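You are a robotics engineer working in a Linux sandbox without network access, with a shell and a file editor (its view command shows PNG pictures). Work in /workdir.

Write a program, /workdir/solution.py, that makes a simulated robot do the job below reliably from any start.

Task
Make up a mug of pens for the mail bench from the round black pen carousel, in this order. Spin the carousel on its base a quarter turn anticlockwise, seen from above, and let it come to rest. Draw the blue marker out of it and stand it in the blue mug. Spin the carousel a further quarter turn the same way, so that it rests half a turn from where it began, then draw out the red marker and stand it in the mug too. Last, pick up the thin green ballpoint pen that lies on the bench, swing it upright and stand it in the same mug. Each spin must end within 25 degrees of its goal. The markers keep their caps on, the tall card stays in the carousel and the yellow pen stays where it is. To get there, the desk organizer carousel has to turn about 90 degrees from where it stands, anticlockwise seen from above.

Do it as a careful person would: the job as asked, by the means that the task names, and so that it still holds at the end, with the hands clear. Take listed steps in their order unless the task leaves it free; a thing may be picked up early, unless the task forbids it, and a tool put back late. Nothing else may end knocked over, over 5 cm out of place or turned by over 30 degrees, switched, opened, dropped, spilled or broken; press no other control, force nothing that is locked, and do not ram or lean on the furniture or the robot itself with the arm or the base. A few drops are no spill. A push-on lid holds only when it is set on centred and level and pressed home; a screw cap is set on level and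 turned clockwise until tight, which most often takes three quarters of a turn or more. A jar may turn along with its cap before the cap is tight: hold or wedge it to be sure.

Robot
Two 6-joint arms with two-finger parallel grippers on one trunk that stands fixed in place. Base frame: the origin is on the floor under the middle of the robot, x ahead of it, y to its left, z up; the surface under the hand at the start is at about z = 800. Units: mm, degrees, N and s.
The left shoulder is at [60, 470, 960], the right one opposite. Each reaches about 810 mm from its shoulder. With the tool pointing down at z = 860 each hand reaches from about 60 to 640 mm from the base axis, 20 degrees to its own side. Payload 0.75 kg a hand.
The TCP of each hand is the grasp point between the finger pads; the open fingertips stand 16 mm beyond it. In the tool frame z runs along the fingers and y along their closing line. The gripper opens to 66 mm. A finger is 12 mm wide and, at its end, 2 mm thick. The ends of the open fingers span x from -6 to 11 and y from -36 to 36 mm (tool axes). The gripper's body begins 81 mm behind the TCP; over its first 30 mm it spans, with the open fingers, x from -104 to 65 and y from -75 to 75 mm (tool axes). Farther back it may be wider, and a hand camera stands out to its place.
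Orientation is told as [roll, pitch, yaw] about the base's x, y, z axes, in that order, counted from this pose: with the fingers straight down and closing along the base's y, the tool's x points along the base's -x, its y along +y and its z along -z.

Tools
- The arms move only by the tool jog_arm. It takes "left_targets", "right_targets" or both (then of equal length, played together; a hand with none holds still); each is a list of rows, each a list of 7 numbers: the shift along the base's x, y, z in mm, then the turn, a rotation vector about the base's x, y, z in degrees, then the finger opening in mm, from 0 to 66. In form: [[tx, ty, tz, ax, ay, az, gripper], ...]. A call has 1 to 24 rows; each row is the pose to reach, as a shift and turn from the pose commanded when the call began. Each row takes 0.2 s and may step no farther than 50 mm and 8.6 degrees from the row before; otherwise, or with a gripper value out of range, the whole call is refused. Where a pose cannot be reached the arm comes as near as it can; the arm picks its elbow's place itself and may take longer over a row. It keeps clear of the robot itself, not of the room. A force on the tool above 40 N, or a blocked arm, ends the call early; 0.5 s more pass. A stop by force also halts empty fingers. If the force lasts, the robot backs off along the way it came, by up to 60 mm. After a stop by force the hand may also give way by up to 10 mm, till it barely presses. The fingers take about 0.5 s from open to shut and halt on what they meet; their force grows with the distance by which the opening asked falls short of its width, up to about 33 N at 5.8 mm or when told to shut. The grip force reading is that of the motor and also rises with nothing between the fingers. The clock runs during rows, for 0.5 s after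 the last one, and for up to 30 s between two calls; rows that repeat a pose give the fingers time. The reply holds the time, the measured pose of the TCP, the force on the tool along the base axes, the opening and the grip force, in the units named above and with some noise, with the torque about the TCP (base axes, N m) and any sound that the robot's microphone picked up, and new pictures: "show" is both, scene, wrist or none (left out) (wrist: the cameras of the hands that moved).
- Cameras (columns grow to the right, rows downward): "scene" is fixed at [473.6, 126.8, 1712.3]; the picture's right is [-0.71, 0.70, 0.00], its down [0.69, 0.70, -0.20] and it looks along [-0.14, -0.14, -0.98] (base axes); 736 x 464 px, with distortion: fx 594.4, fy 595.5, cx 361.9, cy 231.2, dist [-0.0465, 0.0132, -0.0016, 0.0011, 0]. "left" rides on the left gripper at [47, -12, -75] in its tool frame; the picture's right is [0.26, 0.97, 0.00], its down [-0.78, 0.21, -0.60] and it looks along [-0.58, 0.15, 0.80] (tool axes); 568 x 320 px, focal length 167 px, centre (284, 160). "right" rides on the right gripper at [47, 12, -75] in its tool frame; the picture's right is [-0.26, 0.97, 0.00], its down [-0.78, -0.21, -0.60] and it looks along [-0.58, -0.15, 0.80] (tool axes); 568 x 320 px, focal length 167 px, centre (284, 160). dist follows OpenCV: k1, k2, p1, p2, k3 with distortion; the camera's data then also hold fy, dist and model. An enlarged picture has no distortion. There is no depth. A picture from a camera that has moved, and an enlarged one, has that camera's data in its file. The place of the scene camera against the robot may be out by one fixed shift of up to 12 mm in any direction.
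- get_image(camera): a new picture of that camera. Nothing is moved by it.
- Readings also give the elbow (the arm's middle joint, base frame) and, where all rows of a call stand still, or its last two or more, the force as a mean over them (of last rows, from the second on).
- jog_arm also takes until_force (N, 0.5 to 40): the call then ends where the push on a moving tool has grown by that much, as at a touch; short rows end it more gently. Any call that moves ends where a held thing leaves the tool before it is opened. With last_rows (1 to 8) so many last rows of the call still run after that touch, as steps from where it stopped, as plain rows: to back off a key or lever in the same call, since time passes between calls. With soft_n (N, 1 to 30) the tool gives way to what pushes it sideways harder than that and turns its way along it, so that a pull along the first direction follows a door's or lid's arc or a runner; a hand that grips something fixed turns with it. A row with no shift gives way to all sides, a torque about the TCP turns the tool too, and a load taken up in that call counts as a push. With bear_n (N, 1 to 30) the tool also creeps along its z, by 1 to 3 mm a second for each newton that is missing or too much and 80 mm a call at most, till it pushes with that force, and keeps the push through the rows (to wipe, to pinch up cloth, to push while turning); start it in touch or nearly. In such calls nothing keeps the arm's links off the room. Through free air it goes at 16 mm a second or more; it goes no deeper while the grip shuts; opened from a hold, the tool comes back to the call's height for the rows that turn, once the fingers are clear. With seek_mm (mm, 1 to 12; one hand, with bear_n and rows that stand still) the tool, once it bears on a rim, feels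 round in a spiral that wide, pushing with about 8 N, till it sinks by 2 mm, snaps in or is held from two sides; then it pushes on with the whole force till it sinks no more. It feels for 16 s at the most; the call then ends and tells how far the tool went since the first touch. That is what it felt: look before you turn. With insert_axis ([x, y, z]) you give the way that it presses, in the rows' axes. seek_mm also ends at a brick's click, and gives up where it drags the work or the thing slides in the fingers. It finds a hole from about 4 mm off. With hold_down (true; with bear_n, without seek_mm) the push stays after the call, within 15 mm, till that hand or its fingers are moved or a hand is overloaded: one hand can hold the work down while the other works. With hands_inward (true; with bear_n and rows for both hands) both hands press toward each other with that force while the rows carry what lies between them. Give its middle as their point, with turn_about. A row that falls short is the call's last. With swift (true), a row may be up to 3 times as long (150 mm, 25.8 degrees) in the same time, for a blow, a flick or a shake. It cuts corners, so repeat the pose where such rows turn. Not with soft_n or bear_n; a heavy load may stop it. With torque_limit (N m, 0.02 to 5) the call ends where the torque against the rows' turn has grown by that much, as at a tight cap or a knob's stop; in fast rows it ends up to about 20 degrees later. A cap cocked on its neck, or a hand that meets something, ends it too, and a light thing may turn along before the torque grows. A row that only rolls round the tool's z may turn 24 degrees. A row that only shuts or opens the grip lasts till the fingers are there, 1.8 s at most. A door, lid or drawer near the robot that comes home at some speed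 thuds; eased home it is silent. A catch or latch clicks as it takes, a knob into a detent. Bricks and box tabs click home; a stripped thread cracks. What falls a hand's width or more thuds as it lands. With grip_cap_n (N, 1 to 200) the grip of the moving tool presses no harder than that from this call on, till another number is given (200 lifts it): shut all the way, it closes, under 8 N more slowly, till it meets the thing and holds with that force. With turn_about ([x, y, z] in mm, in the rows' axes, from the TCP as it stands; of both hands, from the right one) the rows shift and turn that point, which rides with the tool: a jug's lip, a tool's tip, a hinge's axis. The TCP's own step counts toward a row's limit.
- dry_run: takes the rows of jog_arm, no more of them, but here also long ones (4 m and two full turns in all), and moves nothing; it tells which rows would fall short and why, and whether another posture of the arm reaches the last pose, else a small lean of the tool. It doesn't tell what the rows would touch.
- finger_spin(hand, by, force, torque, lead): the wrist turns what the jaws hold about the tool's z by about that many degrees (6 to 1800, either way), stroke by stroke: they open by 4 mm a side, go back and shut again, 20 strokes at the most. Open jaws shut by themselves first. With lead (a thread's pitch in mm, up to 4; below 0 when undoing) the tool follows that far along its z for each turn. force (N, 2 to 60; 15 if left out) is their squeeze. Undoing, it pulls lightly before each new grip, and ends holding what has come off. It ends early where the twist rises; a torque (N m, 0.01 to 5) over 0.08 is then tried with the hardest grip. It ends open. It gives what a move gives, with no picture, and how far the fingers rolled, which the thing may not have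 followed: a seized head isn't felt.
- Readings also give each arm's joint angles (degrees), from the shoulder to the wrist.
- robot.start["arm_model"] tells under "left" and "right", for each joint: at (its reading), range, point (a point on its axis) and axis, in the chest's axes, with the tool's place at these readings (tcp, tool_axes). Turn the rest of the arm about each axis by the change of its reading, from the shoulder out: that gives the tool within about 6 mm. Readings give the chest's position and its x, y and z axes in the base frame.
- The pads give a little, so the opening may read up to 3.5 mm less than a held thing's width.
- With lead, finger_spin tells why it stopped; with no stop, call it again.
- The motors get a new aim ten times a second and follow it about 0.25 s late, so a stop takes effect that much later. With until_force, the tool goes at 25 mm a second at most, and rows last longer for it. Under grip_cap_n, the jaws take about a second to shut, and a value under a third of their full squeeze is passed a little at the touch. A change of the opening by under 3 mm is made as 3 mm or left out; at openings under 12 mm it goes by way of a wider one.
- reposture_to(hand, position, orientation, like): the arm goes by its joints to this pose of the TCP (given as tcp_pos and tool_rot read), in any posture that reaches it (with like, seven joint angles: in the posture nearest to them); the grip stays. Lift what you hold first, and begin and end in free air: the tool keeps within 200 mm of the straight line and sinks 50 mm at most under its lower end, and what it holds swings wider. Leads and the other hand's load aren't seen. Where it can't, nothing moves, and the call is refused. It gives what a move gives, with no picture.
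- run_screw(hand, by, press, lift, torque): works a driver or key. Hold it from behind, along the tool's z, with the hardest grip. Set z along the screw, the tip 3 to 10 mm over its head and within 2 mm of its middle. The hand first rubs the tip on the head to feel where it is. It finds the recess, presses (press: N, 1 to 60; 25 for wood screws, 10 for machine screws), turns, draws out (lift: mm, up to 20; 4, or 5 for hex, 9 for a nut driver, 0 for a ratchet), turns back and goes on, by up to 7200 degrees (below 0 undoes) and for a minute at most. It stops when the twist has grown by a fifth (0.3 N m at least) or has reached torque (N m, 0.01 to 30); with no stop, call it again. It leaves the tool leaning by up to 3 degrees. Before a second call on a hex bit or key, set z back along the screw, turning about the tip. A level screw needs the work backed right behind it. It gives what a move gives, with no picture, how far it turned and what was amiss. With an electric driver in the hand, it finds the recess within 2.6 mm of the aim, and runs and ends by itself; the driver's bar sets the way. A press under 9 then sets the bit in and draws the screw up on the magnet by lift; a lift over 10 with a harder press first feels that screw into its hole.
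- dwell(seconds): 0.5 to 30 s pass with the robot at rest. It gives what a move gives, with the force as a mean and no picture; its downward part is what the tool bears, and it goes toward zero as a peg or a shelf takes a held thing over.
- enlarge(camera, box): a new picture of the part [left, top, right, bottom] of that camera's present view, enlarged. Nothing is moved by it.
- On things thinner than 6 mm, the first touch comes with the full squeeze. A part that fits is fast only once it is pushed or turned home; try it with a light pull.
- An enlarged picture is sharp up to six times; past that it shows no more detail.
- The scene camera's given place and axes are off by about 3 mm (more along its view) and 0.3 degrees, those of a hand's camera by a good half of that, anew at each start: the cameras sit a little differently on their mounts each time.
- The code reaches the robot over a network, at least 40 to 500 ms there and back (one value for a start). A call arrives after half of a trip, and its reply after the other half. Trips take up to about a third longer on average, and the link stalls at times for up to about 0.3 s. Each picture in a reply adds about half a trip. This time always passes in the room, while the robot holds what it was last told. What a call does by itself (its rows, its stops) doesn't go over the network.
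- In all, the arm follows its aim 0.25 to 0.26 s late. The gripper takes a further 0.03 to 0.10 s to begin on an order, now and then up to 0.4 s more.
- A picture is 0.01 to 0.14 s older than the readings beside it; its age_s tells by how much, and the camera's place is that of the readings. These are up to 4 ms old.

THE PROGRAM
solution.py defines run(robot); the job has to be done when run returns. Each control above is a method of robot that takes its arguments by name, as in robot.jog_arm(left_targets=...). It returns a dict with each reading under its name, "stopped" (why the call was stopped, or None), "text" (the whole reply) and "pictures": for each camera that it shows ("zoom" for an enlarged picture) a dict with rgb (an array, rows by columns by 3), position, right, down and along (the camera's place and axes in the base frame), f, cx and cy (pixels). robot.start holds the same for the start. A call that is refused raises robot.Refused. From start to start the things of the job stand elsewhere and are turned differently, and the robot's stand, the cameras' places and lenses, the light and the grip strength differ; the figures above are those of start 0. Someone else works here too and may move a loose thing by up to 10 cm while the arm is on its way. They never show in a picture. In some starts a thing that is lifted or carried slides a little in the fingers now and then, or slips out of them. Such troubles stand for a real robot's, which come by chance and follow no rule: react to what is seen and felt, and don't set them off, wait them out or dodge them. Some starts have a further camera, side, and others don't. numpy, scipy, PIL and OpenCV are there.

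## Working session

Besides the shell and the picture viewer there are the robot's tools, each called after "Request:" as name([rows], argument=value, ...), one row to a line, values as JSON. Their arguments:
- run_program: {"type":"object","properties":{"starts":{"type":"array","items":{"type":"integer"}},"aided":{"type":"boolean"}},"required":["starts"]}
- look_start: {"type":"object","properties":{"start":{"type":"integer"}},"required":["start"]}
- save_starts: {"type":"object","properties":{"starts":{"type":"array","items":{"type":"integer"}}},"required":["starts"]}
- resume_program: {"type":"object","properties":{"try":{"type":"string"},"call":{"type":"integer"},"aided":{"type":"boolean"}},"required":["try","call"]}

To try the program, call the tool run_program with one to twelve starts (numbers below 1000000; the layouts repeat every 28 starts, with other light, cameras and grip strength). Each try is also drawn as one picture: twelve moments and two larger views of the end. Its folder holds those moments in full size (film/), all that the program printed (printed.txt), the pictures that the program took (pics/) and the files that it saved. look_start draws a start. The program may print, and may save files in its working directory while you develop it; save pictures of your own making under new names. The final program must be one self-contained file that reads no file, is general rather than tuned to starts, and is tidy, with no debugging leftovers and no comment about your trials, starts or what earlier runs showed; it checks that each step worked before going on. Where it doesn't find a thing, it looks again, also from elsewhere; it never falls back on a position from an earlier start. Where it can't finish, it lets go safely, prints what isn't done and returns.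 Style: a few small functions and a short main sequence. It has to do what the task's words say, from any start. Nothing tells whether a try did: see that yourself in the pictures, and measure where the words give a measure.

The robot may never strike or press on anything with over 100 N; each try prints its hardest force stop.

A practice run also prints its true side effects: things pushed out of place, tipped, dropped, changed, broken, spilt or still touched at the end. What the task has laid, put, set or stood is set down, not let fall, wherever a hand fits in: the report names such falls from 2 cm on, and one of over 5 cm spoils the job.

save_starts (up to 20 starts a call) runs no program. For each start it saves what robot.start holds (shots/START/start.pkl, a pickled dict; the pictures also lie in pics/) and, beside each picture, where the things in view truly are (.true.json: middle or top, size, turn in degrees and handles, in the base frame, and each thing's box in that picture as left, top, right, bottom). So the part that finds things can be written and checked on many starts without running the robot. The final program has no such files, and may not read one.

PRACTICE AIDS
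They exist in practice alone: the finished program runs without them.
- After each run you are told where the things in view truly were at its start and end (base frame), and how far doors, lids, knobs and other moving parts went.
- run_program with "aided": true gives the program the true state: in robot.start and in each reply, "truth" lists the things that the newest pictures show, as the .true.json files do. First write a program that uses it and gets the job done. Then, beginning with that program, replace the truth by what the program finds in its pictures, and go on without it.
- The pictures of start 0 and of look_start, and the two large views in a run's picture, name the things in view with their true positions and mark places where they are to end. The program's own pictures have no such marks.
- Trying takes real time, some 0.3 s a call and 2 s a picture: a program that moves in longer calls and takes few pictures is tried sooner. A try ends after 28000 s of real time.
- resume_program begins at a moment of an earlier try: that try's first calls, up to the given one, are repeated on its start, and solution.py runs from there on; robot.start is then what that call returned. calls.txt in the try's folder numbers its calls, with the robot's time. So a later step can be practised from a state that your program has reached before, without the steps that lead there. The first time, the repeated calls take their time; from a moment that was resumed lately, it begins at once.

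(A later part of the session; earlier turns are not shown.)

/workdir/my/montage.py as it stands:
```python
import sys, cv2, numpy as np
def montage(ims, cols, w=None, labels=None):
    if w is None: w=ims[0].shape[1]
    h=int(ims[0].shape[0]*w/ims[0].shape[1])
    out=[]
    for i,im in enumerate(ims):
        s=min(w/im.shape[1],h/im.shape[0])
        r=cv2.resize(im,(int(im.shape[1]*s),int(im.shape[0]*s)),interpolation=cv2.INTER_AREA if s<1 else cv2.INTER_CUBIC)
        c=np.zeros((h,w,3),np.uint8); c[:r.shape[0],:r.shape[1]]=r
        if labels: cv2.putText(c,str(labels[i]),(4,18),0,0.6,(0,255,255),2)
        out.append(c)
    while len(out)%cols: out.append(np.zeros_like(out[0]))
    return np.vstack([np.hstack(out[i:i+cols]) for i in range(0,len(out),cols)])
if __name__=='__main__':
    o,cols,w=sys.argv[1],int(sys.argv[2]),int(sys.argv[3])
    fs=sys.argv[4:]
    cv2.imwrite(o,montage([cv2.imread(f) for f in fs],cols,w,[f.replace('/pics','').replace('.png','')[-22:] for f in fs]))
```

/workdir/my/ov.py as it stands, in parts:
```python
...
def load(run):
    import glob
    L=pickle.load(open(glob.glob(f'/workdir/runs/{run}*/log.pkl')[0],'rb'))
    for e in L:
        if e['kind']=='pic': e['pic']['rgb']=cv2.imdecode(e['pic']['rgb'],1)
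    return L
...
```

```bash
cd /workdir && cat > my/pr.sh <<'EOF'
#!/bin/bash
grep -v "genexpr\|^ *$\|scene carousel" /workdir/runs/$1/printed.txt | cut -c1-${2:-200}
EOF
sed -i 's#runs/{run}\*/log.pkl#runs/{run}/log.pkl#' my/ov.py
for s in 3 8 9; do echo "=== $s"; my/pr.sh 010_start$s 330 | awk '/>pick_pen/{f=1} f' | grep -v "^        \(marker\|mug\)\|view_of_mug\|^  File\|^    [a-z~r]" | head -40; done
```

```text
=== 3
  [160] t=292.6 >pick_pen
  [160] t=292.6 >plan_pick
       [(array([341.7, 164.1, 805. ]), array([-29.9, -95.4,   0. ])), (array([105.7,   0. ,  55.6]), array([-92.7,  -0. , -37.5]))]
  [162] jog left f=31 stopped=None ['left hand out of reach, approached as far as the arm can: row 17 (row 17: joint 5 at its end (1 is at the shoulder); short by 9.0 mm and 2.0 degrees)', "left joints allow a turn about the tool's z of: [130.0, -210.0]"]
  [163] jog left f=19 stopped=stopped in row 13 (left hand): the force on the tool passed its limit at 40 N (the readings are from after the stop) (hand on the other arm); the commanded pose is now the measured one ["left joints allow a turn about the tool's z of: [130.0, -210.0]", 'stops so far: 1, the hardest at 40 N', 'stoppe
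Moving the green pen: the left arm stopped: stopped in row 13 (left hand): the force on the tool passed its limit at 40 N (the readings are from after the stop) (hand on the other arm); the commanded pose is now the measured one.
  [167] find          scene mug         s=0.54 foot [393.8 248.9 800. ] up% [  0.   0. 100.] | foot err [-8.2 -3.1  0. ] top err [-8.2 -3.1  0. ]
  [168] find          scene mug         s=0.44 foot [393.5 249.1 800. ] up% [  0.   0. 100.] | foot err [-8.5 -2.9  0. ] top err [-8.5 -2.9  0. ]
  [169] find          scene green pen   s=0.32 foot [518.4 409.5 805. ] up% [  -0.8 -100.     0. ] | mid err [202.8 249.5   0. ] foot err [188.8 251.    0. ] true yaw,tilt,z [ 78.   0. 800.] az -90
  [170] find          scene green pen   s=0.32 foot [517.2 408.6 805. ] up% [   0.2 -100.     0. ] | mid err [202.3 248.6   0. ] foot err [187.6 250.1   0. ] true yaw,tilt,z [ 78.   0. 800.] az -90
  [171] find          side  green pen   s=0.30 foot [527.5 415.1 805. ] up% [  -1.5 -100.     0. ] | mid err [211.4 255.1   0. ] foot err [197.9 256.6   0. ] true yaw,tilt,z [ 78.   0. 800.] az -91
  [172] find          side  green pen   s=0.29 foot [526.6 409.9 805. ] up% [  -0.3 -100.     0. ] | mid err [211.4 249.9   0. ] foot err [197.1 251.5   0. ] true yaw,tilt,z [ 78.   0. 800.] az -90
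  [174] find          right green pen   s=0.60 foot [333.9 152.4 805. ] up% [-30.1 -95.4   0. ] | mid err [-2.2 -4.4  0. ] foot err [ 4.4 -6.1  0. ] true yaw,tilt,z [ 78.   0. 800.] az -108
  [175] find          right green pen   s=0.84 foot [339.6 158.4 787.3] up% [-30.  -95.4   0. ] | mid err [  3.6   1.6 -17.7] foot err [ 10.   -0.1 -17.7] true yaw,tilt,z [ 78.   0. 800.] az -107
  [175] t=322.5 >pick_pen
  [175] t=322.5 >plan_pick
       [(array([339.6, 158.4, 805. ]), array([-30. , -95.4,   0. ])), (array([107.8,   0. ,  49.8]), array([-94.6,  -0. , -32.6]))]
  [177] jog left f=32 stopped=None ['left hand out of reach, approached as far as the arm can: row 17 (row 17: joint 5 at its end (1 is at the shoulder); short by 5.0 mm and 1.0 degrees)', "left joints allow a turn about the tool's z of: [130.0, -210.0]", 'stops so far: 1, the hardest at 40 N']
  [181] aim           left  green pen   s=0.80 foot [325.9 153.1 805. ] up% [-21.7 -97.6   0. ] | mid err [-4.3 -5.2  0. ] foot err [-3.7 -5.3  0. ] true yaw,tilt,z [ 78.   0. 800.] az -103
  [184] aim           left  green pen   s=0.74 foot [325.5 153.8 805. ] up% [-21.3 -97.7   0. ] | mid err [-4.4 -4.6  0. ] foot err [-4.  -4.7  0. ] true yaw,tilt,z [ 78.   0. 800.] az -102
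  [186] jog left f=6 stopped=None ["left joints allow a turn about the tool's z of: [140.0, -210.0]", 'stops so far: 1, the hardest at 40 N']
  [186] t=347.6 >grasp
       gap 8.3 tcp [298.8, 40.2, 814.7] J [65.4, 48.3, 0.0, 63.5, -11.1, 83.7, -34.1]
  [187] t=349.8 <grasp 
        pen [312.  91. 805.] [ 78.   0. 800.]
  [189] t=354.6 >stand_in_mug
  [189] t=354.6 >plan_stand
       [(array([385.4, 260.5, 812. ]), array([  0.4,   0. , 100. ])), 0]
  [190] jog left f=33 stopped=None ['left hand out of reach, approached as far as the arm can: row 1 (row 1: the arm would meet the other arm; short by 9.0 mm and 4.0 degrees)', "left joints allow a turn about the tool's z of: [130.0, -210.0]", 'stops so far: 1, the hardest at 40 N']
Moving the green pen: the left hand cannot get to [ 378.  255. 1148.].
Traceback (most recent call last):
<run_path>.Setback: the right hand cannot get to [ 260. -400. 1100.]
=== 8
  [148] t=218.1 >pick_pen
  [148] t=218.1 >plan_pick
       [(array([292.8, -32.5, 805. ]), array([  2., 100.,  -0.])), (array([103.3,   0. ,  61.4]), array([-90.6,  -0. , -42.3]))]
  [153] aim           left  green pen   s=0.76 foot [300.9 -35.5 805. ] up% [ -1. 100.   0.] | mid err [ 4.2 12.5  0. ] foot err [ 7.3 12.4  0. ] true yaw,tilt,z [-92.   0. 800.] az 91
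  [158] aim           left  green pen   s=0.74 foot [302.8 -32.  805. ] up% [ -1.3 100.    0. ] | mid err [ 5.9 16.   0. ] foot err [ 9.2 15.9  0. ] true yaw,tilt,z [-92.   0. 800.] az 91
  [162] jog left f=16 stopped=None ["left joints allow a turn about the tool's z of: [290.0, -60.0]"]
  [162] t=243.2 >grasp
       gap 8.4 tcp [297.7, 90.6, 819.7] J [51.0, 22.4, 0.0, 113.1, 33.6, 29.1, 114.1]
  [163] t=245.0 <grasp 
        pen [291.  21. 805.] [-91.   0. 800.]
  [165] t=250.1 >stand_in_mug
  [165] t=250.1 >plan_stand
       [(array([403.4, 276.9, 812. ]), array([ 6.4,  5. , 99.7])), 4]
  [175] sight_held_rod right green pen   s=0.77 foot [405.4 261.7 959.9] up% [ 9.5  3.  99.5] | mid err [-1.9  1.8 21.5] foot err [-4.1  1.5 21.7] true yaw,tilt,z [-158.   86.  938.] az 18
  [181] sight_held_rod right green pen   s=0.81 foot [413.7 271.2 913.4] up% [ 7.2  6.1 99.6] | mid err [ 0.8  6.5 16.1] foot err [-2.7  4.1 16.3] true yaw,tilt,z [-130.   88.  896.] az 40
  [189] sight_held_rod right green pen   s=0.78 foot [410.1 266.6 922.7] up% [ 7.2  5.2 99.6] | mid err [ 0.2  5.2 18.4] foot err [-3.4  3.5 18.7] true yaw,tilt,z [-127.   88.  904.] az 36
  [194] jog left f=35 stopped=None ["left joints allow a turn about the tool's z of: [320.0, -30.0]"]
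  [195] jog left f=3 stopped=stopped in row 3 (left hand): the force on the tool passed its limit at 41 N (the readings are from after the stop); the commanded pose is now the measured one ["left joints allow a turn about the tool's z of: [320.0, -30.0]", 'stops so far: 1, the hardest at 41 N', 'stopped in row 3 (left hand): the
Moving the green pen: the left arm stopped: stopped in row 3 (left hand): the force on the tool passed its limit at 41 N (the readings are from after the stop); the commanded pose is now the measured one.
  [199] find          right mug         s=0.57 foot [406.9 259.9 800. ] up% [  0.   0. 100.] | foot err [-16.1   0.9   0. ] top err [-16.1   0.9   0. ]
  [200] find          right mug         s=0.50 foot [409.3 264.1 795.5] up% [  0.   0. 100.] | foot err [-13.7   5.1  -4.5] top err [-13.7   5.1  -4.5]
  [200] t=304.5 >stand_in_mug
  [200] t=304.5 >plan_stand
       [(array([393.8, 279.7, 812. ]), array([  1.4,  -0.3, 100. ])), -2]
  [210] sight_held_rod right green pen   s=0.78 foot [381.6 275.3 949.5] up% [10.6 -0.5 99.4] | mid err [-8.9  6.9 17.1] foot err [-11.9   5.4  17.4] true yaw,tilt,z [157.  86. 932.] az -3
  [216] sight_held_rod right green pen   s=0.79 foot [401.9 269.  921.2] up% [ -0.5  -2.4 100. ] | mid err [-11.5   6.3  17.1] foot err [-12.2   7.4  17.2] true yaw,tilt,z [ 29.  91. 904.] az -102
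  [220] jog left f=36 stopped=None ["left joints allow a turn about the tool's z of: [330.0, -10.0]", 'stops so far: 1, the hardest at 41 N']
  [221] jog left f=3 stopped=stopped in row 3 (left hand): the force on the tool passed its limit at 40 N (the readings are from after the stop); the commanded pose is now the measured one ["left joints allow a turn about the tool's z of: [330.0, -20.0]", 'stops so far: 2, the hardest at 41 N', 'stopped in row 3 (left hand): the
Moving the green pen: the left arm stopped: stopped in row 3 (left hand): the force on the tool passed its limit at 40 N (the readings are from after the stop); the commanded pose is now the measured one.
  [225] find          right mug         s=0.57 foot [406.7 260.8 800. ] up% [  0.   0. 100.] | foot err [-16.3   1.8   0. ] top err [-16.3   1.8   0. ]
  [226] find          right mug         s=0.50 foot [408.7 263.3 796.6] up% [  0.   0. 100.] | foot err [-14.3   4.3  -3.4] top err [-14.3   4.3  -3.4]
  [226] t=343.3 >stand_in_mug
  [226] t=343.3 >plan_stand
       [(array([394.2, 279.2, 812. ]), array([-3.9, -3. , 99.9])), -18]
  [237] sight_held_rod right green pen   s=0.79 foot [389.4 270.  955.3] up% [ 5.1 -7.2 99.6] | mid err [-13.   1.  25.] foot err [-14.8   2.8  25.2] true yaw,tilt,z [118.  87. 930.] az -54
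  [243] sight_held_rod right green pen   s=0.85 foot [401.5 269.3 912.8] up% [-4.4 -3.4 99.8] | mid err [-13.6   3.9  17.7] foot err [-12.9   5.9  17.8] true yaw,tilt,z [ 10.  92. 895.] az -142
  [249] sight_held_rod right green pen   s=0.84 foot [402.9 274.4 921. ] up% [-3.8 -3.7 99.9] | mid err [-12.8   3.8  18.9] foot err [-12.6   6.1  19. ] true yaw,tilt,z [  8.  92. 902.] az -135
  [254] jog left f=6 stopped=stopped in row 3 (left hand): the force on the tool passed its limit at 40 N (the readings are from after the stop); the commanded pose is now the measured one ["left joints allow a turn about the tool's z of: [340.0, 0.0]", 'stops so far: 3, the hardest at 41 N', 'stopped in row 3 (left hand): the f
Moving the green pen: the left arm stopped: stopped in row 3 (left hand): the force on the tool passed its limit at 40 N (the readings are from after the stop); the commanded pose is now the measured one.
Traceback (most recent call last):
=== 9
  [184] t=284.0 >pick_pen
  [184] t=284.0 >plan_pick
       [(array([293.5, 135.8, 805. ]), array([-38. , -92.5,   0. ])), (array([105.7,   0. ,  55.6]), array([-92.7,  -0. , -37.5]))]
  [186] jog left f=23 stopped=stopped in row 19 (left hand): the force on the tool passed its limit at 40 N (the readings are from after the stop); the commanded pose is now the measured one ['left hand out of reach, approached as far as the arm can: row 18 (row 18: joint 5 at its end (1 is at the shoulder); short by 10.0 mm and
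Moving the green pen: the left arm stopped: stopped in row 19 (left hand): the force on the tool passed its limit at 40 N (the readings are from after the stop); the commanded pose is now the measured one.
  [187] jog left f=34 stopped=None ['left hand out of reach, approached as far as the arm can: row 1 (row 1: joint 5 at its end (1 is at the shoulder); short by 7.0 mm and 0.0 degrees)', "left joints allow a turn about the tool's z of: [140.0, -200.0]", 'stops so far: 1, the hardest at 40 N']
  [190] find          scene mug         s=0.34 foot [359.  216.5 800. ] up% [  0.   0. 100.] | foot err [ -4.  -11.5   0. ] top err [ -4.  -11.5   0. ]
  [191] find          scene mug         s=0.31 foot [361.2 217.7 800. ] up% [  0.   0. 100.] | foot err [ -1.8 -10.3   0. ] top err [ -1.8 -10.3   0. ]
  [192] find          scene green pen   s=0.66 foot [292.9 135.6 805. ] up% [-38.7 -92.2   0. ] | mid err [ -6.2 -12.    0. ] foot err [ -5.4 -12.3   0. ] true yaw,tilt,z [ 68.   0. 800.] az -113
  [193] find          scene green pen   s=0.76 foot [293.6 135.8 805. ] up% [-38.1 -92.5   0. ] | mid err [ -5.  -11.9   0. ] foot err [ -4.6 -12.1   0. ] true yaw,tilt,z [ 68.   0. 800.] az -112
  [193] t=299.6 >pick_pen
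  [193] t=299.6 >plan_pick
       [(array([293.5, 135.8, 805. ]), array([-38. , -92.5,   0. ])), (array([105.7,   0. ,  55.6]), array([-92.7,  -0. , -37.5]))]
  [195] jog left f=37 stopped=None ['left hand out of reach, approached as far as the arm can: row 18 (row 18: joint 5 at its end (1 is at the shoulder); short by 8.0 mm and 2.0 degrees)', "left joints allow a turn about the tool's z of: [140.0, -200.0]", 'stops so far: 1, the hardest at 40 N']
  [198] aim           left  green pen   s=0.70 foot [281.1 144.3 805. ] up% [-35.4 -93.5   0. ] | mid err [-15.7  -4.1   0. ] foot err [-17.2  -3.6   0. ] true yaw,tilt,z [ 68.   0. 800.] az -111
  [203] aim           left  green pen   s=0.66 foot [280.4 147.9 805. ] up% [-33.6 -94.2   0. ] | mid err [-15.2  -1.    0. ] foot err [-17.9   0.    0. ] true yaw,tilt,z [ 68.   0. 800.] az -110
  [206] jog left f=22 stopped=None ["left joints allow a turn about the tool's z of: [140.0, -200.0]", 'stops so far: 1, the hardest at 40 N']
  [206] t=325.3 >grasp
       gap 8.4 tcp [243.8, 38.7, 813.1] J [72.6, 44.4, 0.0, 71.9, -13.7, 80.4, -32.6]
  [207] t=327.2 <grasp 
        pen [270.  84. 805.] [ 68.   3. 800.]
  [209] jog left f=21 stopped=stopped in row 8 (left hand): the force on the tool passed its limit at 40 N (the readings are from after the stop); the commanded pose is now the measured one ['left hand out of reach, approached as far as the arm can: row 7 (row 7: joint 5 at its end (1 is at the shoulder); short by 13.0 mm and 0.
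Moving the green pen: the left arm stopped: stopped in row 8 (left hand): the force on the tool passed its limit at 40 N (the readings are from after the stop); the commanded pose is now the measured one.
  [210] jog left f=38 stopped=None ['left hand out of reach, approached as far as the arm can: row 1 (row 1: joint 5 at its end (1 is at the shoulder); short by 6.0 mm and 0.0 degrees)', "left joints allow a turn about the tool's z of: [130.0, -210.0]", 'stops so far: 2, the hardest at 40 N']
  [212] jog right f=14 stopped=stopped in row 9 (left hand): the force on the tool passed its limit at 40 N (the readings are from after the stop) (hand on the other arm); the commanded pose is now the measured one ['right hand out of reach, approached as far as the arm can: row 8 (row 8: the arm would meet the other arm; short 
Moving the green pen: the right arm stopped: stopped in row 9 (left hand): the force on the tool passed its limit at 40 N (the readings are from after the stop) (hand on the other arm); the commanded pose is now the measured one.
Traceback (most recent call last):
<run_path>.GiveUp: the green pen is not in the mug
```

View /workdir/runs/010_start3/film.png

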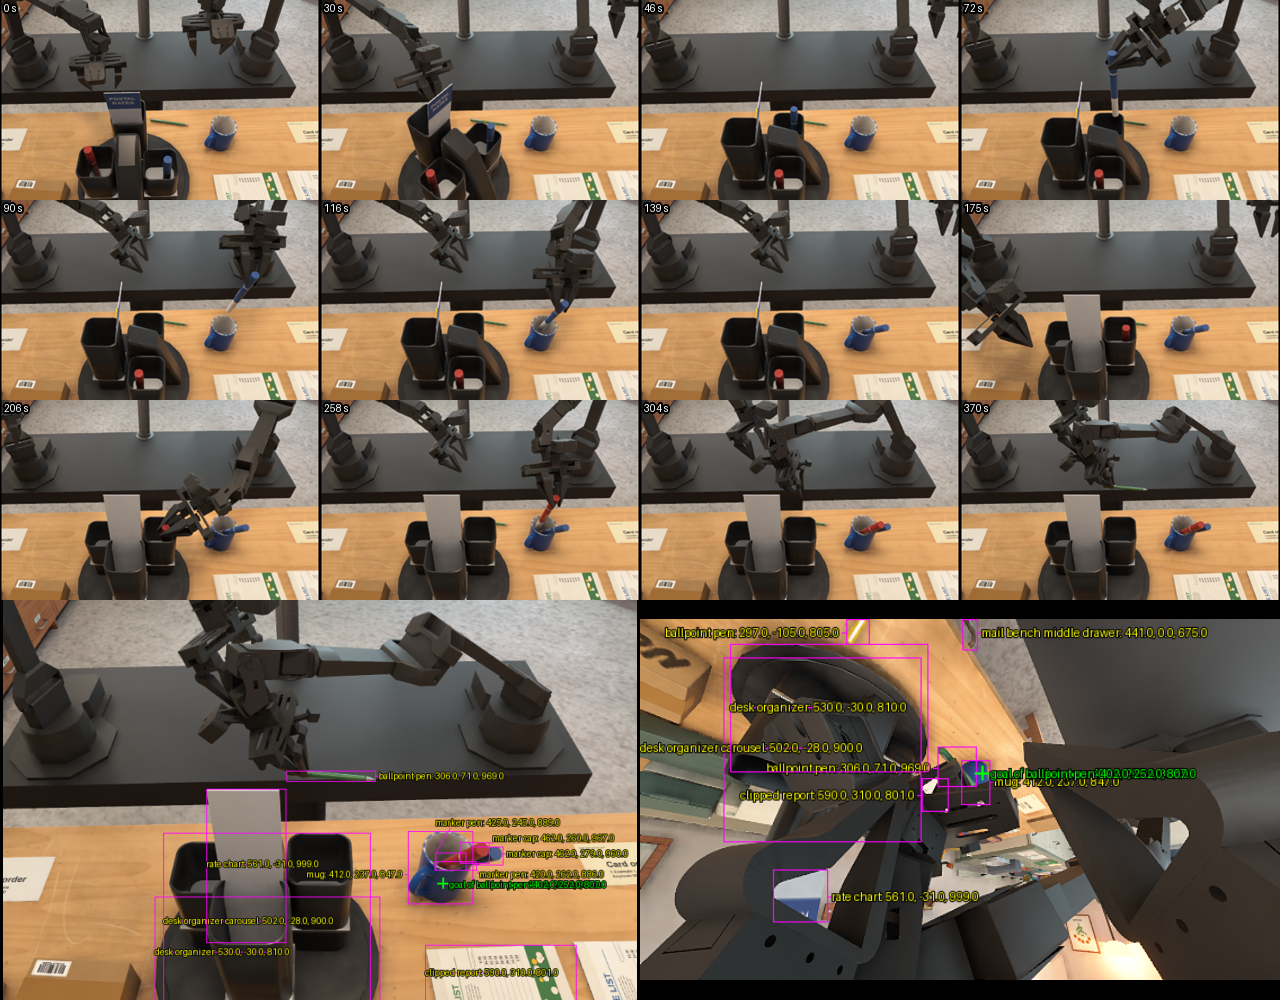

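```bash
cd /workdir && for s in 4 11 7; do echo "=== $s"; my/pr.sh 010_start$s 230 | grep -A12 ">look_into_mug" | grep -v "^  File\|^    [a-z~r]" | tail -13; done; cat my/kin.py
```

```text
=== 4
  [66] t=107.8 >look_into_mug
  [68] view_of_mug   right mug         s=0.76 foot [405.2 288.7 755.8] up% [ 6.4 -6.2 99.6] | foot err [  4.2  -5.3 -44.2] top err [ 10.3 -11.2 -44.6]
  [70] view_of_mug   right mug         s=0.79 foot [407.  308.3 791.4] up% [14.4  1.4 98.9] | foot err [ 6.  14.3 -8.6] top err [19.7 15.7 -9.6]
  [70] look_into_mug right blue marker s=0.56 foot [398.  316.1 807. ] up% [39.9 -3.8 91.6] | foot err [22.4 29.2 -4.3] top err [-0.9 -1.4  9.1]
  [74] find          scene mug         s=0.44 foot [399.7 297.9 800. ] up% [  0.   0. 100.] | foot err [-1.3  3.9  0. ] top err [-1.3  3.9  0. ]
  [75] find          scene mug         s=0.37 foot [399.3 296.8 800. ] up% [  0.   0. 100.] | foot err [-1.7  2.8  0. ] top err [-1.7  2.8  0. ]
  [76] find          scene blue marker s=0.23 foot [ 417.4 -111.6  808.5] up% [-80.2 -59.7   0. ] | foot err [  41.9 -398.6   -2.8] top err [-221.7 -541.  -172.6]
  [77] find          scene blue marker s=0.19 foot [ 413.2 -114.9  808.5] up% [-80. -60.   0.] | foot err [  37.6 -401.8   -2.8] top err [-225.6 -544.8 -172.6]
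  [78] find          side  blue marker s=0.30 foot [335.9 287.3 808.5] up% [100.    1.1   0. ] | foot err [-39.6   0.4  -2.8] top err [  57.1  -20.4 -172.6]
  [79] find          side  blue marker s=0.28 foot [335.5 288.  808.5] up% [100.   0.   0.] | foot err [-40.1   1.1  -2.8] top err [  56.7  -21.8 -172.6]
  [81] find          right blue marker s=0.37 foot [460.5 514.7 808.5] up% [-41.8 -90.8   0. ] | foot err [ 84.9 227.8  -2.8] top err [-101.9   23.2 -172.6]
  [82] find          right blue marker s=0.29 foot [441.6 473.  827.2] up% [-42.3 -90.6   0. ] | foot err [ 66.  186.1  15.9] top err [-121.9  -18.1 -153.8]
  [84] find          right blue marker s=0.09 foot [498.  231.4 808.5] up% [ -5.5 -99.9   0. ] | foot err [122.4 -55.5  -2.8] top err [   8.3 -278.1 -172.6]
=== 11
  [79] t=132.8 >look_into_mug
  [81] view_of_mug   right mug         s=0.75 foot [433.6 170.1 769.1] up% [ 9.2 -1.5 99.6] | foot err [ 23.6 -52.9 -30.9] top err [ 32.4 -54.3 -31.3]
  [83] view_of_mug   right mug         s=0.71 foot [406.4 211.3 792.7] up% [ 6.2  3.9 99.7] | foot err [ -3.6 -11.7  -7.3] top err [ 2.3 -8.  -7.6]
  [83] look_into_mug right blue marker s=0.56 foot [377.2 198.4 807. ] up% [58.9 -9.1 80.3] | foot err [ -6.4 -29.7  -4.4] top err [  8.2 -22.7 -13.3]
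  [87] find          scene mug         s=0.40 foot [628.1 263.4 800. ] up% [  0.   0. 100.] | foot err [218.1  40.4   0. ] top err [218.1  40.4   0. ]
  [88] find          scene mug         s=0.31 foot [628.1 264.6 800. ] up% [  0.   0. 100.] | foot err [218.1  41.6   0. ] top err [218.1  41.6   0. ]
  [89] find          scene blue marker s=0.25 foot [454.1 113.7 808.5] up% [-53.1  84.7   0. ] | foot err [  70.5 -114.4   -2.9] top err [-138.8   80.3 -172.4]
  [90] find          scene blue marker s=0.21 foot [457.9 110.3 808.5] up% [-54.4  83.9   0. ] | foot err [  74.3 -117.8   -2.9] top err [-137.6   75.3 -172.4]
  [91] find          side  blue marker s=0.36 foot [618.3 245.8 808.5] up% [-99.7  -8.3   0. ] | foot err [234.7  17.8  -2.9] top err [ -67.7   26.3 -172.4]
  [92] find          side  blue marker s=0.29 foot [618.4 249.7 808.5] up% [-99.5  -9.9   0. ] | foot err [234.7  21.6  -2.9] top err [ -67.4   27.  -172.4]
  [94] find          right blue marker s=0.33 foot [702.1 367.8 808.5] up% [-88.7 -46.1   0. ] | foot err [318.4 139.7  -2.9] top err [  37.9   72.6 -172.4]
  [95] find          right blue marker s=0.32 foot [629.1 294.2 858.4] up% [-88.8 -46.    0. ] | foot err [245.5  66.1  47. ] top err [ -35.2   -0.7 -122.5]
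  [97] find          right blue marker s=0.34 foot [407.3 140.9 808.5] up% [59.4 80.5  0. ] | foot err [ 23.6 -87.2  -2.9] top err [  39.2   99.  -172.4]
=== 7
  [223] t=344.5 >look_into_mug
  [226] view_of_mug   right mug         s=0.77 foot [442.7 303.8 761.5] up% [10.  -1.  99.5] | foot err [ 25.7 -37.2 -38.5] top err [ 35.3 -38.1 -39. ]
Moving the green pen: the mug is not where it was.
  [230] find          scene mug         s=0.32 foot [409.9 337.  800. ] up% [  0.   0. 100.] | foot err [-7.1 -4.   0. ] top err [-7.1 -4.   0. ]
  [231] find          scene mug         s=0.31 foot [412.4 336.  800. ] up% [  0.   0. 100.] | foot err [-4.6 -5.   0. ] top err [-4.6 -5.   0. ]
  [232] find          scene green pen   s=0.28 foot [517.1 410.4 805. ] up% [99.9  3.9  0. ] | mid err [177.1  98.2 -72. ] foot err [107.1  95.4  -2. ] true yaw,tilt,z [-84.  90. 807.] az 2
  [233] find          scene green pen   s=0.28 foot [507.3 413.5 805. ] up% [100.    0.4   0. ] | mid err [167.3  98.7 -72. ] foot err [97.3 98.5 -2. ] true yaw,tilt,z [-84.  90. 807.] az 0
  [234] find          side  green pen   s=0.25 foot [506.6 414.2 805. ] up% [100.    0.1   0. ] | mid err [166.6  99.3 -72. ] foot err [96.6 99.2 -2. ] true yaw,tilt,z [-84.  90. 807.] az 0
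  [235] find          side  green pen   s=0.29 foot [505.7 413.9 805. ] up% [100.   -0.1   0. ] | mid err [165.7  98.8 -72. ] foot err [95.7 98.9 -2. ] true yaw,tilt,z [-84.  90. 807.] az -0
  [237] find          right green pen   s=0.18 foot [565.1 525.7 805. ] up% [-54.7 -83.7   0. ] | mid err [116.8 152.2 -72. ] foot err [155.1 210.7  -2. ] true yaw,tilt,z [-84.  90. 807.] az -123
  [238] find          right green pen   s=0.39 foot [511.9 434.2 853.9] up% [-54.1 -84.1   0. ] | mid err [ 64.   60.3 -23.1] foot err [101.9 119.2  46.9] true yaw,tilt,z [-84.  90. 807.] az -123
  [238] t=359.1 >pick_pen
  [238] t=359.1 >plan_pick
import numpy as np
from scipy.spatial.transform import Rotation as Rot
DOWN = np.diag([-1.0, 1.0, -1.0])
SH={'left':np.array([60,470,960.]),'right':np.array([60,-470,960.])}
def tool_axes(azimuth, tilt, roll=0.0):
    return Rot.from_euler("ZY", [azimuth, -tilt], degrees=True).as_matrix() @ DOWN @ Rot.from_euler("z", roll, degrees=True).as_matrix()
def rz(a): return Rot.from_euler('z',a,degrees=True).as_matrix()
def arm(h,p,R):
    w=p-200*R[:,2]; v=w-SH[h]; d=np.linalg.norm(v)
    a,b=305.9,300.
    dd=min(d,605.); x=(a*a-b*b+dd*dd)/(2*dd); u=v/d
    up=np.array([0,0,1.])-u[2]*u; up/=np.linalg.norm(up)
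    e=SH[h]+x*u+np.sqrt(max(a*a-x*x,0))*up
    f=(w-e)/np.linalg.norm(w-e)
    return d,np.degrees(np.arccos(f@R[:,2])),e,w
def hand_pts(g):
    P=[]
    for z in np.linspace(16,-64,9):
        k=16-z
        for s in(-1,1):
            for y in (g/2,g/2+min(42,2+0.6*k)):
                for x in(-6-0.12*k,11+0.1*k): P.append([x,s*y,z])
    def bx(x0,x1,y0,y1,z0,z1):
        for x in np.linspace(x0,x1,3):
            for y in np.linspace(y0,y1,5):
                for z in np.linspace(z0,z1,3): P.append([x,y,z])
    w=max(55,g/2+42)
    bx(-30,35,-w,w,-125,-72); bx(-104,-55,-22,22,-130,-81); bx(30,65,-25,25,-105,-72); bx(-32,32,-32,32,-230,-130)
    return np.array(P)
def sdbox(P,c,h):
    q=np.abs(P-c)-h; return np.linalg.norm(np.maximum(q,0),axis=-1)+np.minimum(q.max(-1),0)
def sdseg(P,a,b,r):
    a=np.array(a,float);b=np.array(b,float); t=np.clip((P-a)@(b-a)/((b-a)@(b-a)),0,1); return np.linalg.norm(P-a-t[:,None]*(b-a),axis=1)-r
def car_d(P,piv,th):
    Q=(P-np.r_[piv,0])@rz(th)
    d={}
    d['tall']=sdbox(Q,[-60,0,940],np.array([30,30,104]))-10
    d['bcup']=sdbox(Q,[45,75,901],np.array([30,30,65]))-10
    d['rcup']=sdbox(Q,[45,-75,911],np.array([30,30,75]))-10
    d['fin']=np.max([sdbox(Q,[65,0,936],np.array([70,27,110])),(Q[:,0]-20)*0.55+(Q[:,2]-1046)*0.84,(Q[:,0]-75)*0.95+(Q[:,2]-1010)*0.31],0)
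    d['card']=sdbox(Q,[-13,0,1110],np.array([11,35,62]))
    d['blue']=sdseg(Q,[60,90,900],[60,90,1020],10)
    d['red']=sdseg(Q,[30,-90,900],[30,-90,1020],10)
    return d
```

```bash
cd /workdir && for s in 1 3 4 5 6 7 8 9 10 11 12 13; do echo "=== $s"; my/pr.sh 010_start$s 200 | grep "^Moving\|^Spinning\|jog \|angle" | grep -v "f=[0-9] \|f=[12][0-9] stopped=None \[\"left joints" | cut -c1-170| head -16; done; python3 - <<'EOF'
import pickle
s=pickle.load(open('/workdir/shots/0/start.pkl','rb'))
for k,v in s['arm_model']['left'].items(): print(k,v)
EOF
```

```text
=== 1
  [6] angle 0 s=3.40 true [0.0]
  [17] angle 73 s=3.64 true [74.3]
  [25] angle 86 s=3.69 true [88.1]
  [38] jog left f=30 stopped=None ["left joints allow a turn about the tool's z of: [120.0, -220.0]"]
  [85] angle 86 s=2.75 true [88.1]
  [95] angle 155 s=2.79 true [155.0]
  [104] angle 178 s=2.62 true [177.1]
  [117] jog left f=32 stopped=None ["left joints allow a turn about the tool's z of: [140.0, -200.0]"]
=== 3
  [6] angle 0 s=3.43 true [0.0]
  [16] angle 64 s=3.28 true [64.6]
  [24] angle 88 s=3.30 true [88.0]
  [80] angle 88 s=2.30 true [88.0]
  [90] angle 164 s=2.61 true [161.4]
  [99] angle 174 s=2.70 true [177.8]
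  [162] jog left f=31 stopped=None ['left hand out of reach, approached as far as the arm can: row 17 (row 17: joint 5 at its end (1 is at the shoulder); short by 9.0 mm 
  [163] jog left f=19 stopped=stopped in row 13 (left hand): the force on the tool passed its limit at 40 N (the readings are from after the stop) (hand on the other arm)
Moving the green pen: the left arm stopped: stopped in row 13 (left hand): the force on the tool passed its limit at 40 N (the readings are from after the stop) (hand on 
  [177] jog left f=32 stopped=None ['left hand out of reach, approached as far as the arm can: row 17 (row 17: joint 5 at its end (1 is at the shoulder); short by 5.0 mm 
  [190] jog left f=33 stopped=None ['left hand out of reach, approached as far as the arm can: row 1 (row 1: the arm would meet the other arm; short by 9.0 mm and 4.0 deg
Moving the green pen: the left hand cannot get to [ 378.  255. 1148.].
=== 4
  [6] angle -1 s=3.17 true [0.0]
  [11] jog right f=30 stopped=None ["right joints allow a turn about the tool's z of: [80.0, -270.0]"]
  [17] angle 71 s=3.57 true [71.9]
  [25] angle 91 s=3.59 true [91.4]
Moving the blue marker: the blue marker is not where it was.
Moving the blue marker: the blue marker is not where it was.
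=== 5
  [6] angle -1 s=3.37 true [0.0]
  [16] angle 66 s=3.28 true [67.4]
  [24] angle 91 s=3.24 true [91.2]
  [75] angle 90 s=2.27 true [91.2]
  [85] angle 162 s=2.60 true [160.7]
  [94] angle 175 s=2.70 true [174.2]
=== 6
  [6] angle 0 s=3.38 true [0.0]
  [16] angle 68 s=3.70 true [66.4]
  [24] angle 91 s=3.65 true [90.7]
  [92] angle 91 s=2.69 true [90.7]
  [102] angle 168 s=2.66 true [166.4]
  [110] angle 186 s=2.56 true [181.9]
=== 7
  [6] angle -1 s=3.57 true [0.0]
  [10] jog right f=31 stopped=None ["right joints allow a turn about the tool's z of: [80.0, -260.0]"]
  [11] jog right f=31 stopped=None ["right joints allow a turn about the tool's z of: [80.0, -270.0]"]
  [17] angle 49 s=1.99 true [49.9]
  [26] angle 91 s=3.69 true [89.4]
Moving the blue marker: the mug is not where it was.
  [99] angle 93 s=2.72 true [89.4]
  [109] angle 160 s=2.34 true [160.4]
  [118] angle 183 s=2.46 true [183.3]
Moving the red marker: the mug is not where it was.
  [152] jog right f=30 stopped=None ["right joints allow a turn about the tool's z of: [90.0, -250.0]"]
Moving the green pen: the mug is not where it was.
  [240] jog left f=34 stopped=None ["left joints allow a turn about the tool's z of: [230.0, -110.0]"]
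Moving the green pen: the green pen is not where it was.
  [244] jog left f=36 stopped=None ["left joints allow a turn about the tool's z of: [240.0, -110.0]"]
Moving the green pen: the green pen is not to be seen.
=== 8
  [6] angle -1 s=3.32 true [0.0]
  [17] angle 70 s=3.18 true [69.2]
  [25] angle 87 s=2.72 true [87.6]
  [78] angle 88 s=1.72 true [87.6]
  [89] angle 166 s=2.61 true [164.9]
  [97] angle 179 s=2.64 true [178.4]
  [194] jog left f=35 stopped=None ["left joints allow a turn about the tool's z of: [320.0, -30.0]"]
Moving the green pen: the left arm stopped: stopped in row 3 (left hand): the force on the tool passed its limit at 41 N (the readings are from after the stop); the comma
  [220] jog left f=36 stopped=None ["left joints allow a turn about the tool's z of: [330.0, -10.0]", 'stops so far: 1, the hardest at 41 N']
Moving the green pen: the left arm stopped: stopped in row 3 (left hand): the force on the tool passed its limit at 40 N (the readings are from after the stop); the comma
Moving the green pen: the left arm stopped: stopped in row 3 (left hand): the force on the tool passed its limit at 40 N (the readings are from after the stop); the comma
=== 9
  [6] angle 1 s=3.55 true [0.0]
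  [17] angle 75 s=2.87 true [76.3]
  [25] angle 88 s=2.87 true [87.2]
  [79] angle 90 s=2.34 true [87.2]
  [89] angle 152 s=2.70 true [152.3]
  [98] angle 183 s=2.42 true [182.3]
Moving the red marker: the red marker does not line up with the mug.
  [186] jog left f=23 stopped=stopped in row 19 (left hand): the force on the tool passed its limit at 40 N (the readings are from after the stop); the commanded pose is 
Moving the green pen: the left arm stopped: stopped in row 19 (left hand): the force on the tool passed its limit at 40 N (the readings are from after the stop); the comm
  [187] jog left f=34 stopped=None ['left hand out of reach, approached as far as the arm can: row 1 (row 1: joint 5 at its end (1 is at the shoulder); short by 7.0 mm an
  [195] jog left f=37 stopped=None ['left hand out of reach, approached as far as the arm can: row 18 (row 18: joint 5 at its end (1 is at the shoulder); short by 8.0 mm 
  [209] jog left f=21 stopped=stopped in row 8 (left hand): the force on the tool passed its limit at 40 N (the readings are from after the stop); the commanded pose is n
Moving the green pen: the left arm stopped: stopped in row 8 (left hand): the force on the tool passed its limit at 40 N (the readings are from after the stop); the comma
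  [210] jog left f=38 stopped=None ['left hand out of reach, approached as far as the arm can: row 1 (row 1: joint 5 at its end (1 is at the shoulder); short by 6.0 mm an
  [212] jog right f=14 stopped=stopped in row 9 (left hand): the force on the tool passed its limit at 40 N (the readings are from after the stop) (hand on the other arm)
Moving the green pen: the right arm stopped: stopped in row 9 (left hand): the force on the tool passed its limit at 40 N (the readings are from after the stop) (hand on 
=== 10
  [6] angle -1 s=3.35 true [0.0]
  [17] angle 67 s=3.12 true [68.5]
  [25] angle 90 s=2.80 true [89.6]
Moving the blue marker: the blue marker does not line up with the mug.
  [115] angle 89 s=1.80 true [89.6]
  [125] angle 176 s=2.74 true [172.8]
  [133] angle 179 s=2.70 true [175.6]
=== 11
  [6] angle 0 s=3.26 true [0.0]
  [16] angle 50 s=2.27 true [50.2]
  [25] angle 95 s=3.67 true [95.2]
  [39] jog left f=32 stopped=None ["left joints allow a turn about the tool's z of: [130.0, -210.0]"]
Moving the blue marker: the mug is not where it was.
Moving the blue marker: the blue marker is not to be seen.
=== 12
  [6] angle 0 s=3.07 true [0.0]
  [17] angle 68 s=3.59 true [68.3]
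  [25] angle 87 s=3.64 true [89.4]
  [48] jog right f=30 stopped=None ["right joints allow a turn about the tool's z of: [90.0, -250.0]"]
  [82] angle 88 s=2.70 true [89.4]
  [93] angle 163 s=2.74 true [162.5]
  [102] angle 181 s=2.60 true [180.2]
  [124] jog right f=31 stopped=None ["right joints allow a turn about the tool's z of: [90.0, -250.0]"]
  [168] jog left f=32 stopped=None ['left hand out of reach, approached as far as the arm can: row 20 (row 20: joint 5 at its end (1 is at the shoulder); short by 6.0 mm 
  [184] jog right f=31 stopped=None ["right joints allow a turn about the tool's z of: [90.0, -250.0]"]
=== 13
  [6] angle 0 s=3.58 true [0.0]
  [10] jog right f=31 stopped=None ["right joints allow a turn about the tool's z of: [80.0, -260.0]"]
  [11] jog right f=32 stopped=None ["right joints allow a turn about the tool's z of: [80.0, -270.0]"]
  [17] angle 75 s=3.45 true [74.5]
  [25] angle 89 s=3.62 true [88.4]
  [78] angle 89 s=2.67 true [88.4]
  [89] angle 164 s=2.21 true [162.6]
  [98] angle 186 s=2.45 true [185.3]
at [50.24, 8.59, 0.0, 71.83, -0.01, 100.21, 50.17]
range [[-175.0, 175.0], [-104.0, 70.0], [0.0, 0.0], [2.0, 178.0], [-175.0, 175.0], [-105.0, 126.0], [-175.0, 175.0]]
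point [[60.0, 470.0, -48.0], [60.0, 470.0, 0.0], [60.0, 470.0, 0.0], [126.3, 390.3, 287.7], [252.4, 238.7, 321.0], [315.5, 162.9, 337.6], [314.8, 163.7, 232.9]]
axis [[0.0, 0.0, -1.0], [0.7688, 0.6395, 0.0], [0.0, 0.0, 0.0], [0.7688, 0.6395, 0.0], [-0.6306, 0.7581, -0.1664], [0.7688, 0.6395, 0.0002], [0.0069, -0.0085, 0.9999]]
slides [False, False, False, False, False, False, False]
tcp [314.2, 164.6, 137.9]
tool_axes [[-1.0, 0.0004, 0.0061], [0.0005, 1.0, 0.0085], [-0.0061, 0.0085, -0.9999]]
```

```bash
cd /workdir && for s in 1 3 4 5 6 7 8 9 10 11 12 13; do echo "=== $s"; my/pr.sh 010_start$s 230 | grep "sight_held\|>let_go\|<let_go" | awk '/sight_held/{l=$0} />let_go/{print l}' | cut -c1-220; done
```

```text
=== 1
  [60] sight_held_rod right blue marker s=0.64 foot [481.4 238.5 923.6] up% [29.   6.4 95.5] | foot err [0.8 1.6 7. ] top err [-3.6  0.6  8.4]
  [135] sight_held_rod right red marker  s=0.73 foot [479.5 232.2 919.4] up% [21.9 -1.6 97.6] | foot err [ 0.7  0.2 10. ] top err [-1.2  3.8 10.5]
  [187] sight_held_rod right green pen   s=0.79 foot [477.  231.5 919.5] up% [ 3.8  1.9 99.9] | mid err [-1.4 -0.2  4.4] foot err [-1.6 -1.4  4.4] true yaw,tilt,z [-176.   88.  915.] az 26
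=== 3
  [58] sight_held_rod right blue marker s=0.64 foot [387.3 248.5 920.6] up% [29.3  5.5 95.5] | foot err [-2.3 -0.4  7.6] top err [-8.2 -3.2  9.7]
  [136] sight_held_rod right red marker  s=0.73 foot [391.5 241.3 922.1] up% [21.3  6.4 97.5] | foot err [-1.2  2.3  5.3] top err [-7.   1.3  6.7]
=== 4
  [56] sight_held_rod right blue marker s=0.57 foot [393.2 294.8 915.9] up% [29.1 11.  95.1] | foot err [ 2.5  4.  10.9] top err [-1.5  0.6 12.5]
=== 5
  [55] sight_held_rod right blue marker s=0.68 foot [436.8 282.1 917.4] up% [27.9  8.7 95.6] | foot err [-1.9  6.2  3.2] top err [-12.6   9.8   6.3]
  [124] sight_held_rod right red marker  s=0.72 foot [439.3 295.  915.4] up% [16.1  2.3 98.7] | foot err [-3.5  3.   3.3] top err [-14.9   5.3   5.4]
  [181] sight_held_rod right green pen   s=0.81 foot [443.7 277.5 921.9] up% [  1.2  -0.8 100. ] | mid err [-6.5  6.9  2.8] foot err [-3.7  7.2  2.8] true yaw,tilt,z [175.  87. 919.] az -34
=== 6
  [74] sight_held_rod right blue marker s=0.68 foot [426.7 280.5 917.7] up% [30.5  4.9 95.1] | foot err [1.8 2.5 5.9] top err [-1.   1.   6.9]
  [140] sight_held_rod right red marker  s=0.70 foot [431.3 277.3 917.2] up% [23.7  4.2 97.1] | foot err [3.5 3.4 7.1] top err [0.4 0.2 8.1]
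  [189] sight_held_rod right green pen   s=0.76 foot [425.2 268.8 920.6] up% [ 7.1  1.1 99.7] | mid err [-1.8 -2.5  4.4] foot err [-4.4 -3.5  4.5] true yaw,tilt,z [173.  88. 916.] az 9
=== 7
  [78] sight_held_rod right blue marker s=0.50 foot [420.  309.6 922.9] up% [28.  -1.2 96. ] | foot err [  4.3 -33.5   9.7] top err [  7.4 -31.2   8.9]
  [166] sight_held_rod right red marker  s=0.69 foot [419.4 309.2 919.8] up% [21.6 -3.4 97.6] | foot err [  8.5 -30.8   8.3] top err [  3.7 -35.3   9.3]
  [216] sight_held_rod right green pen   s=0.79 foot [408.5 329.  921.2] up% [ 2.2  3.8 99.9] | mid err [-4.  -3.4  7.1] foot err [-4.4 -5.6  7.2] true yaw,tilt,z [-160.   89.  914.] az 60
=== 8
  [57] sight_held_rod right blue marker s=0.64 foot [415.3 261.1 919.2] up% [27.9 -1.1 96. ] | foot err [-1.3  5.1  8.4] top err [-3.2  0.5  9. ]
  [130] sight_held_rod right red marker  s=0.72 foot [413.  251.8 916.4] up% [20.1  1.7 97.9] | foot err [2.2 7.8 4.4] top err [1.1 6.7 4.7]
=== 9
  [61] sight_held_rod right blue marker s=0.58 foot [355.1 212.5 917.7] up% [26.8 -0.7 96.3] | foot err [-1.6 -9.5  5.6] top err [-0.9 -8.7  5.4]
  [162] sight_held_rod right red marker  s=0.66 foot [358.6 223.1 917.2] up% [14.3 -2.1 99. ] | foot err [ 3.7  6.1 13.2] top err [ 2.4  4.1 13.4]
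=== 10
  [95] sight_held_rod right blue marker s=0.61 foot [391.5 227.6 919.2] up% [27.7  4.8 96. ] | foot err [-15.4   6.6  11.5] top err [-17.1   7.1  12. ]
  [163] sight_held_rod right red marker  s=0.70 foot [408.8 228.2 916.8] up% [20.   5.  97.9] | foot err [-1.  10.3 10.5] top err [-4.7  8.7 11.4]
  [216] sight_held_rod right green pen   s=0.78 foot [401.  235.3 923.3] up% [ 5.9  5.4 99.7] | mid err [-1.9 11.1 10. ] foot err [-3.8  8.3 10.2] true yaw,tilt,z [ 25.  88. 913.] az 43
=== 11
  [69] sight_held_rod right blue marker s=0.64 foot [395.3 189.6 917.4] up% [32.1 -5.1 94.6] | foot err [ -7.2 -33.5   7.8] top err [ -5.4 -29.7   7.5]
=== 12
  [60] sight_held_rod right blue marker s=0.55 foot [460.8 291.4 916.1] up% [28.   7.3 95.7] | foot err [ 3.   4.5 10.7] top err [-12.1  -3.9  16.6]
  [143] sight_held_rod right red marker  s=0.76 foot [456.3 300.3 921.9] up% [15.6  7.4 98.5] | foot err [-1.6  0.4 13. ] top err [-9.1  1.6 14.3]
  [203] sight_held_rod right green pen   s=0.66 foot [463.4 284.8 917.5] up% [ 7.  -2.  99.7] | mid err [-4.8  1.3 -8.7] foot err [-2.5  1.2 -8.9] true yaw,tilt,z [-12.  84. 926.] az -16
=== 13
  [58] sight_held_rod right blue marker s=0.66 foot [424.6 273.4 915.9] up% [29.1  8.5 95.3] | foot err [1.9 2.5 7.8] top err [-4.2 -1.1 10.1]
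  [127] sight_held_rod right red marker  s=0.69 foot [432.5 272.5 916.8] up% [17.2  4.5 98.4] | foot err [3.7 2.5 7.5] top err [-5.5  0.2  9.5]
  [180] sight_held_rod right green pen   s=0.76 foot [420.4 283.3 915.2] up% [ 4.1  4.5 99.8] | mid err [-2.7 -1.6  2.1] foot err [-4.3 -2.6  2.1] true yaw,tilt,z [-121.   88.  913.] az 48
```

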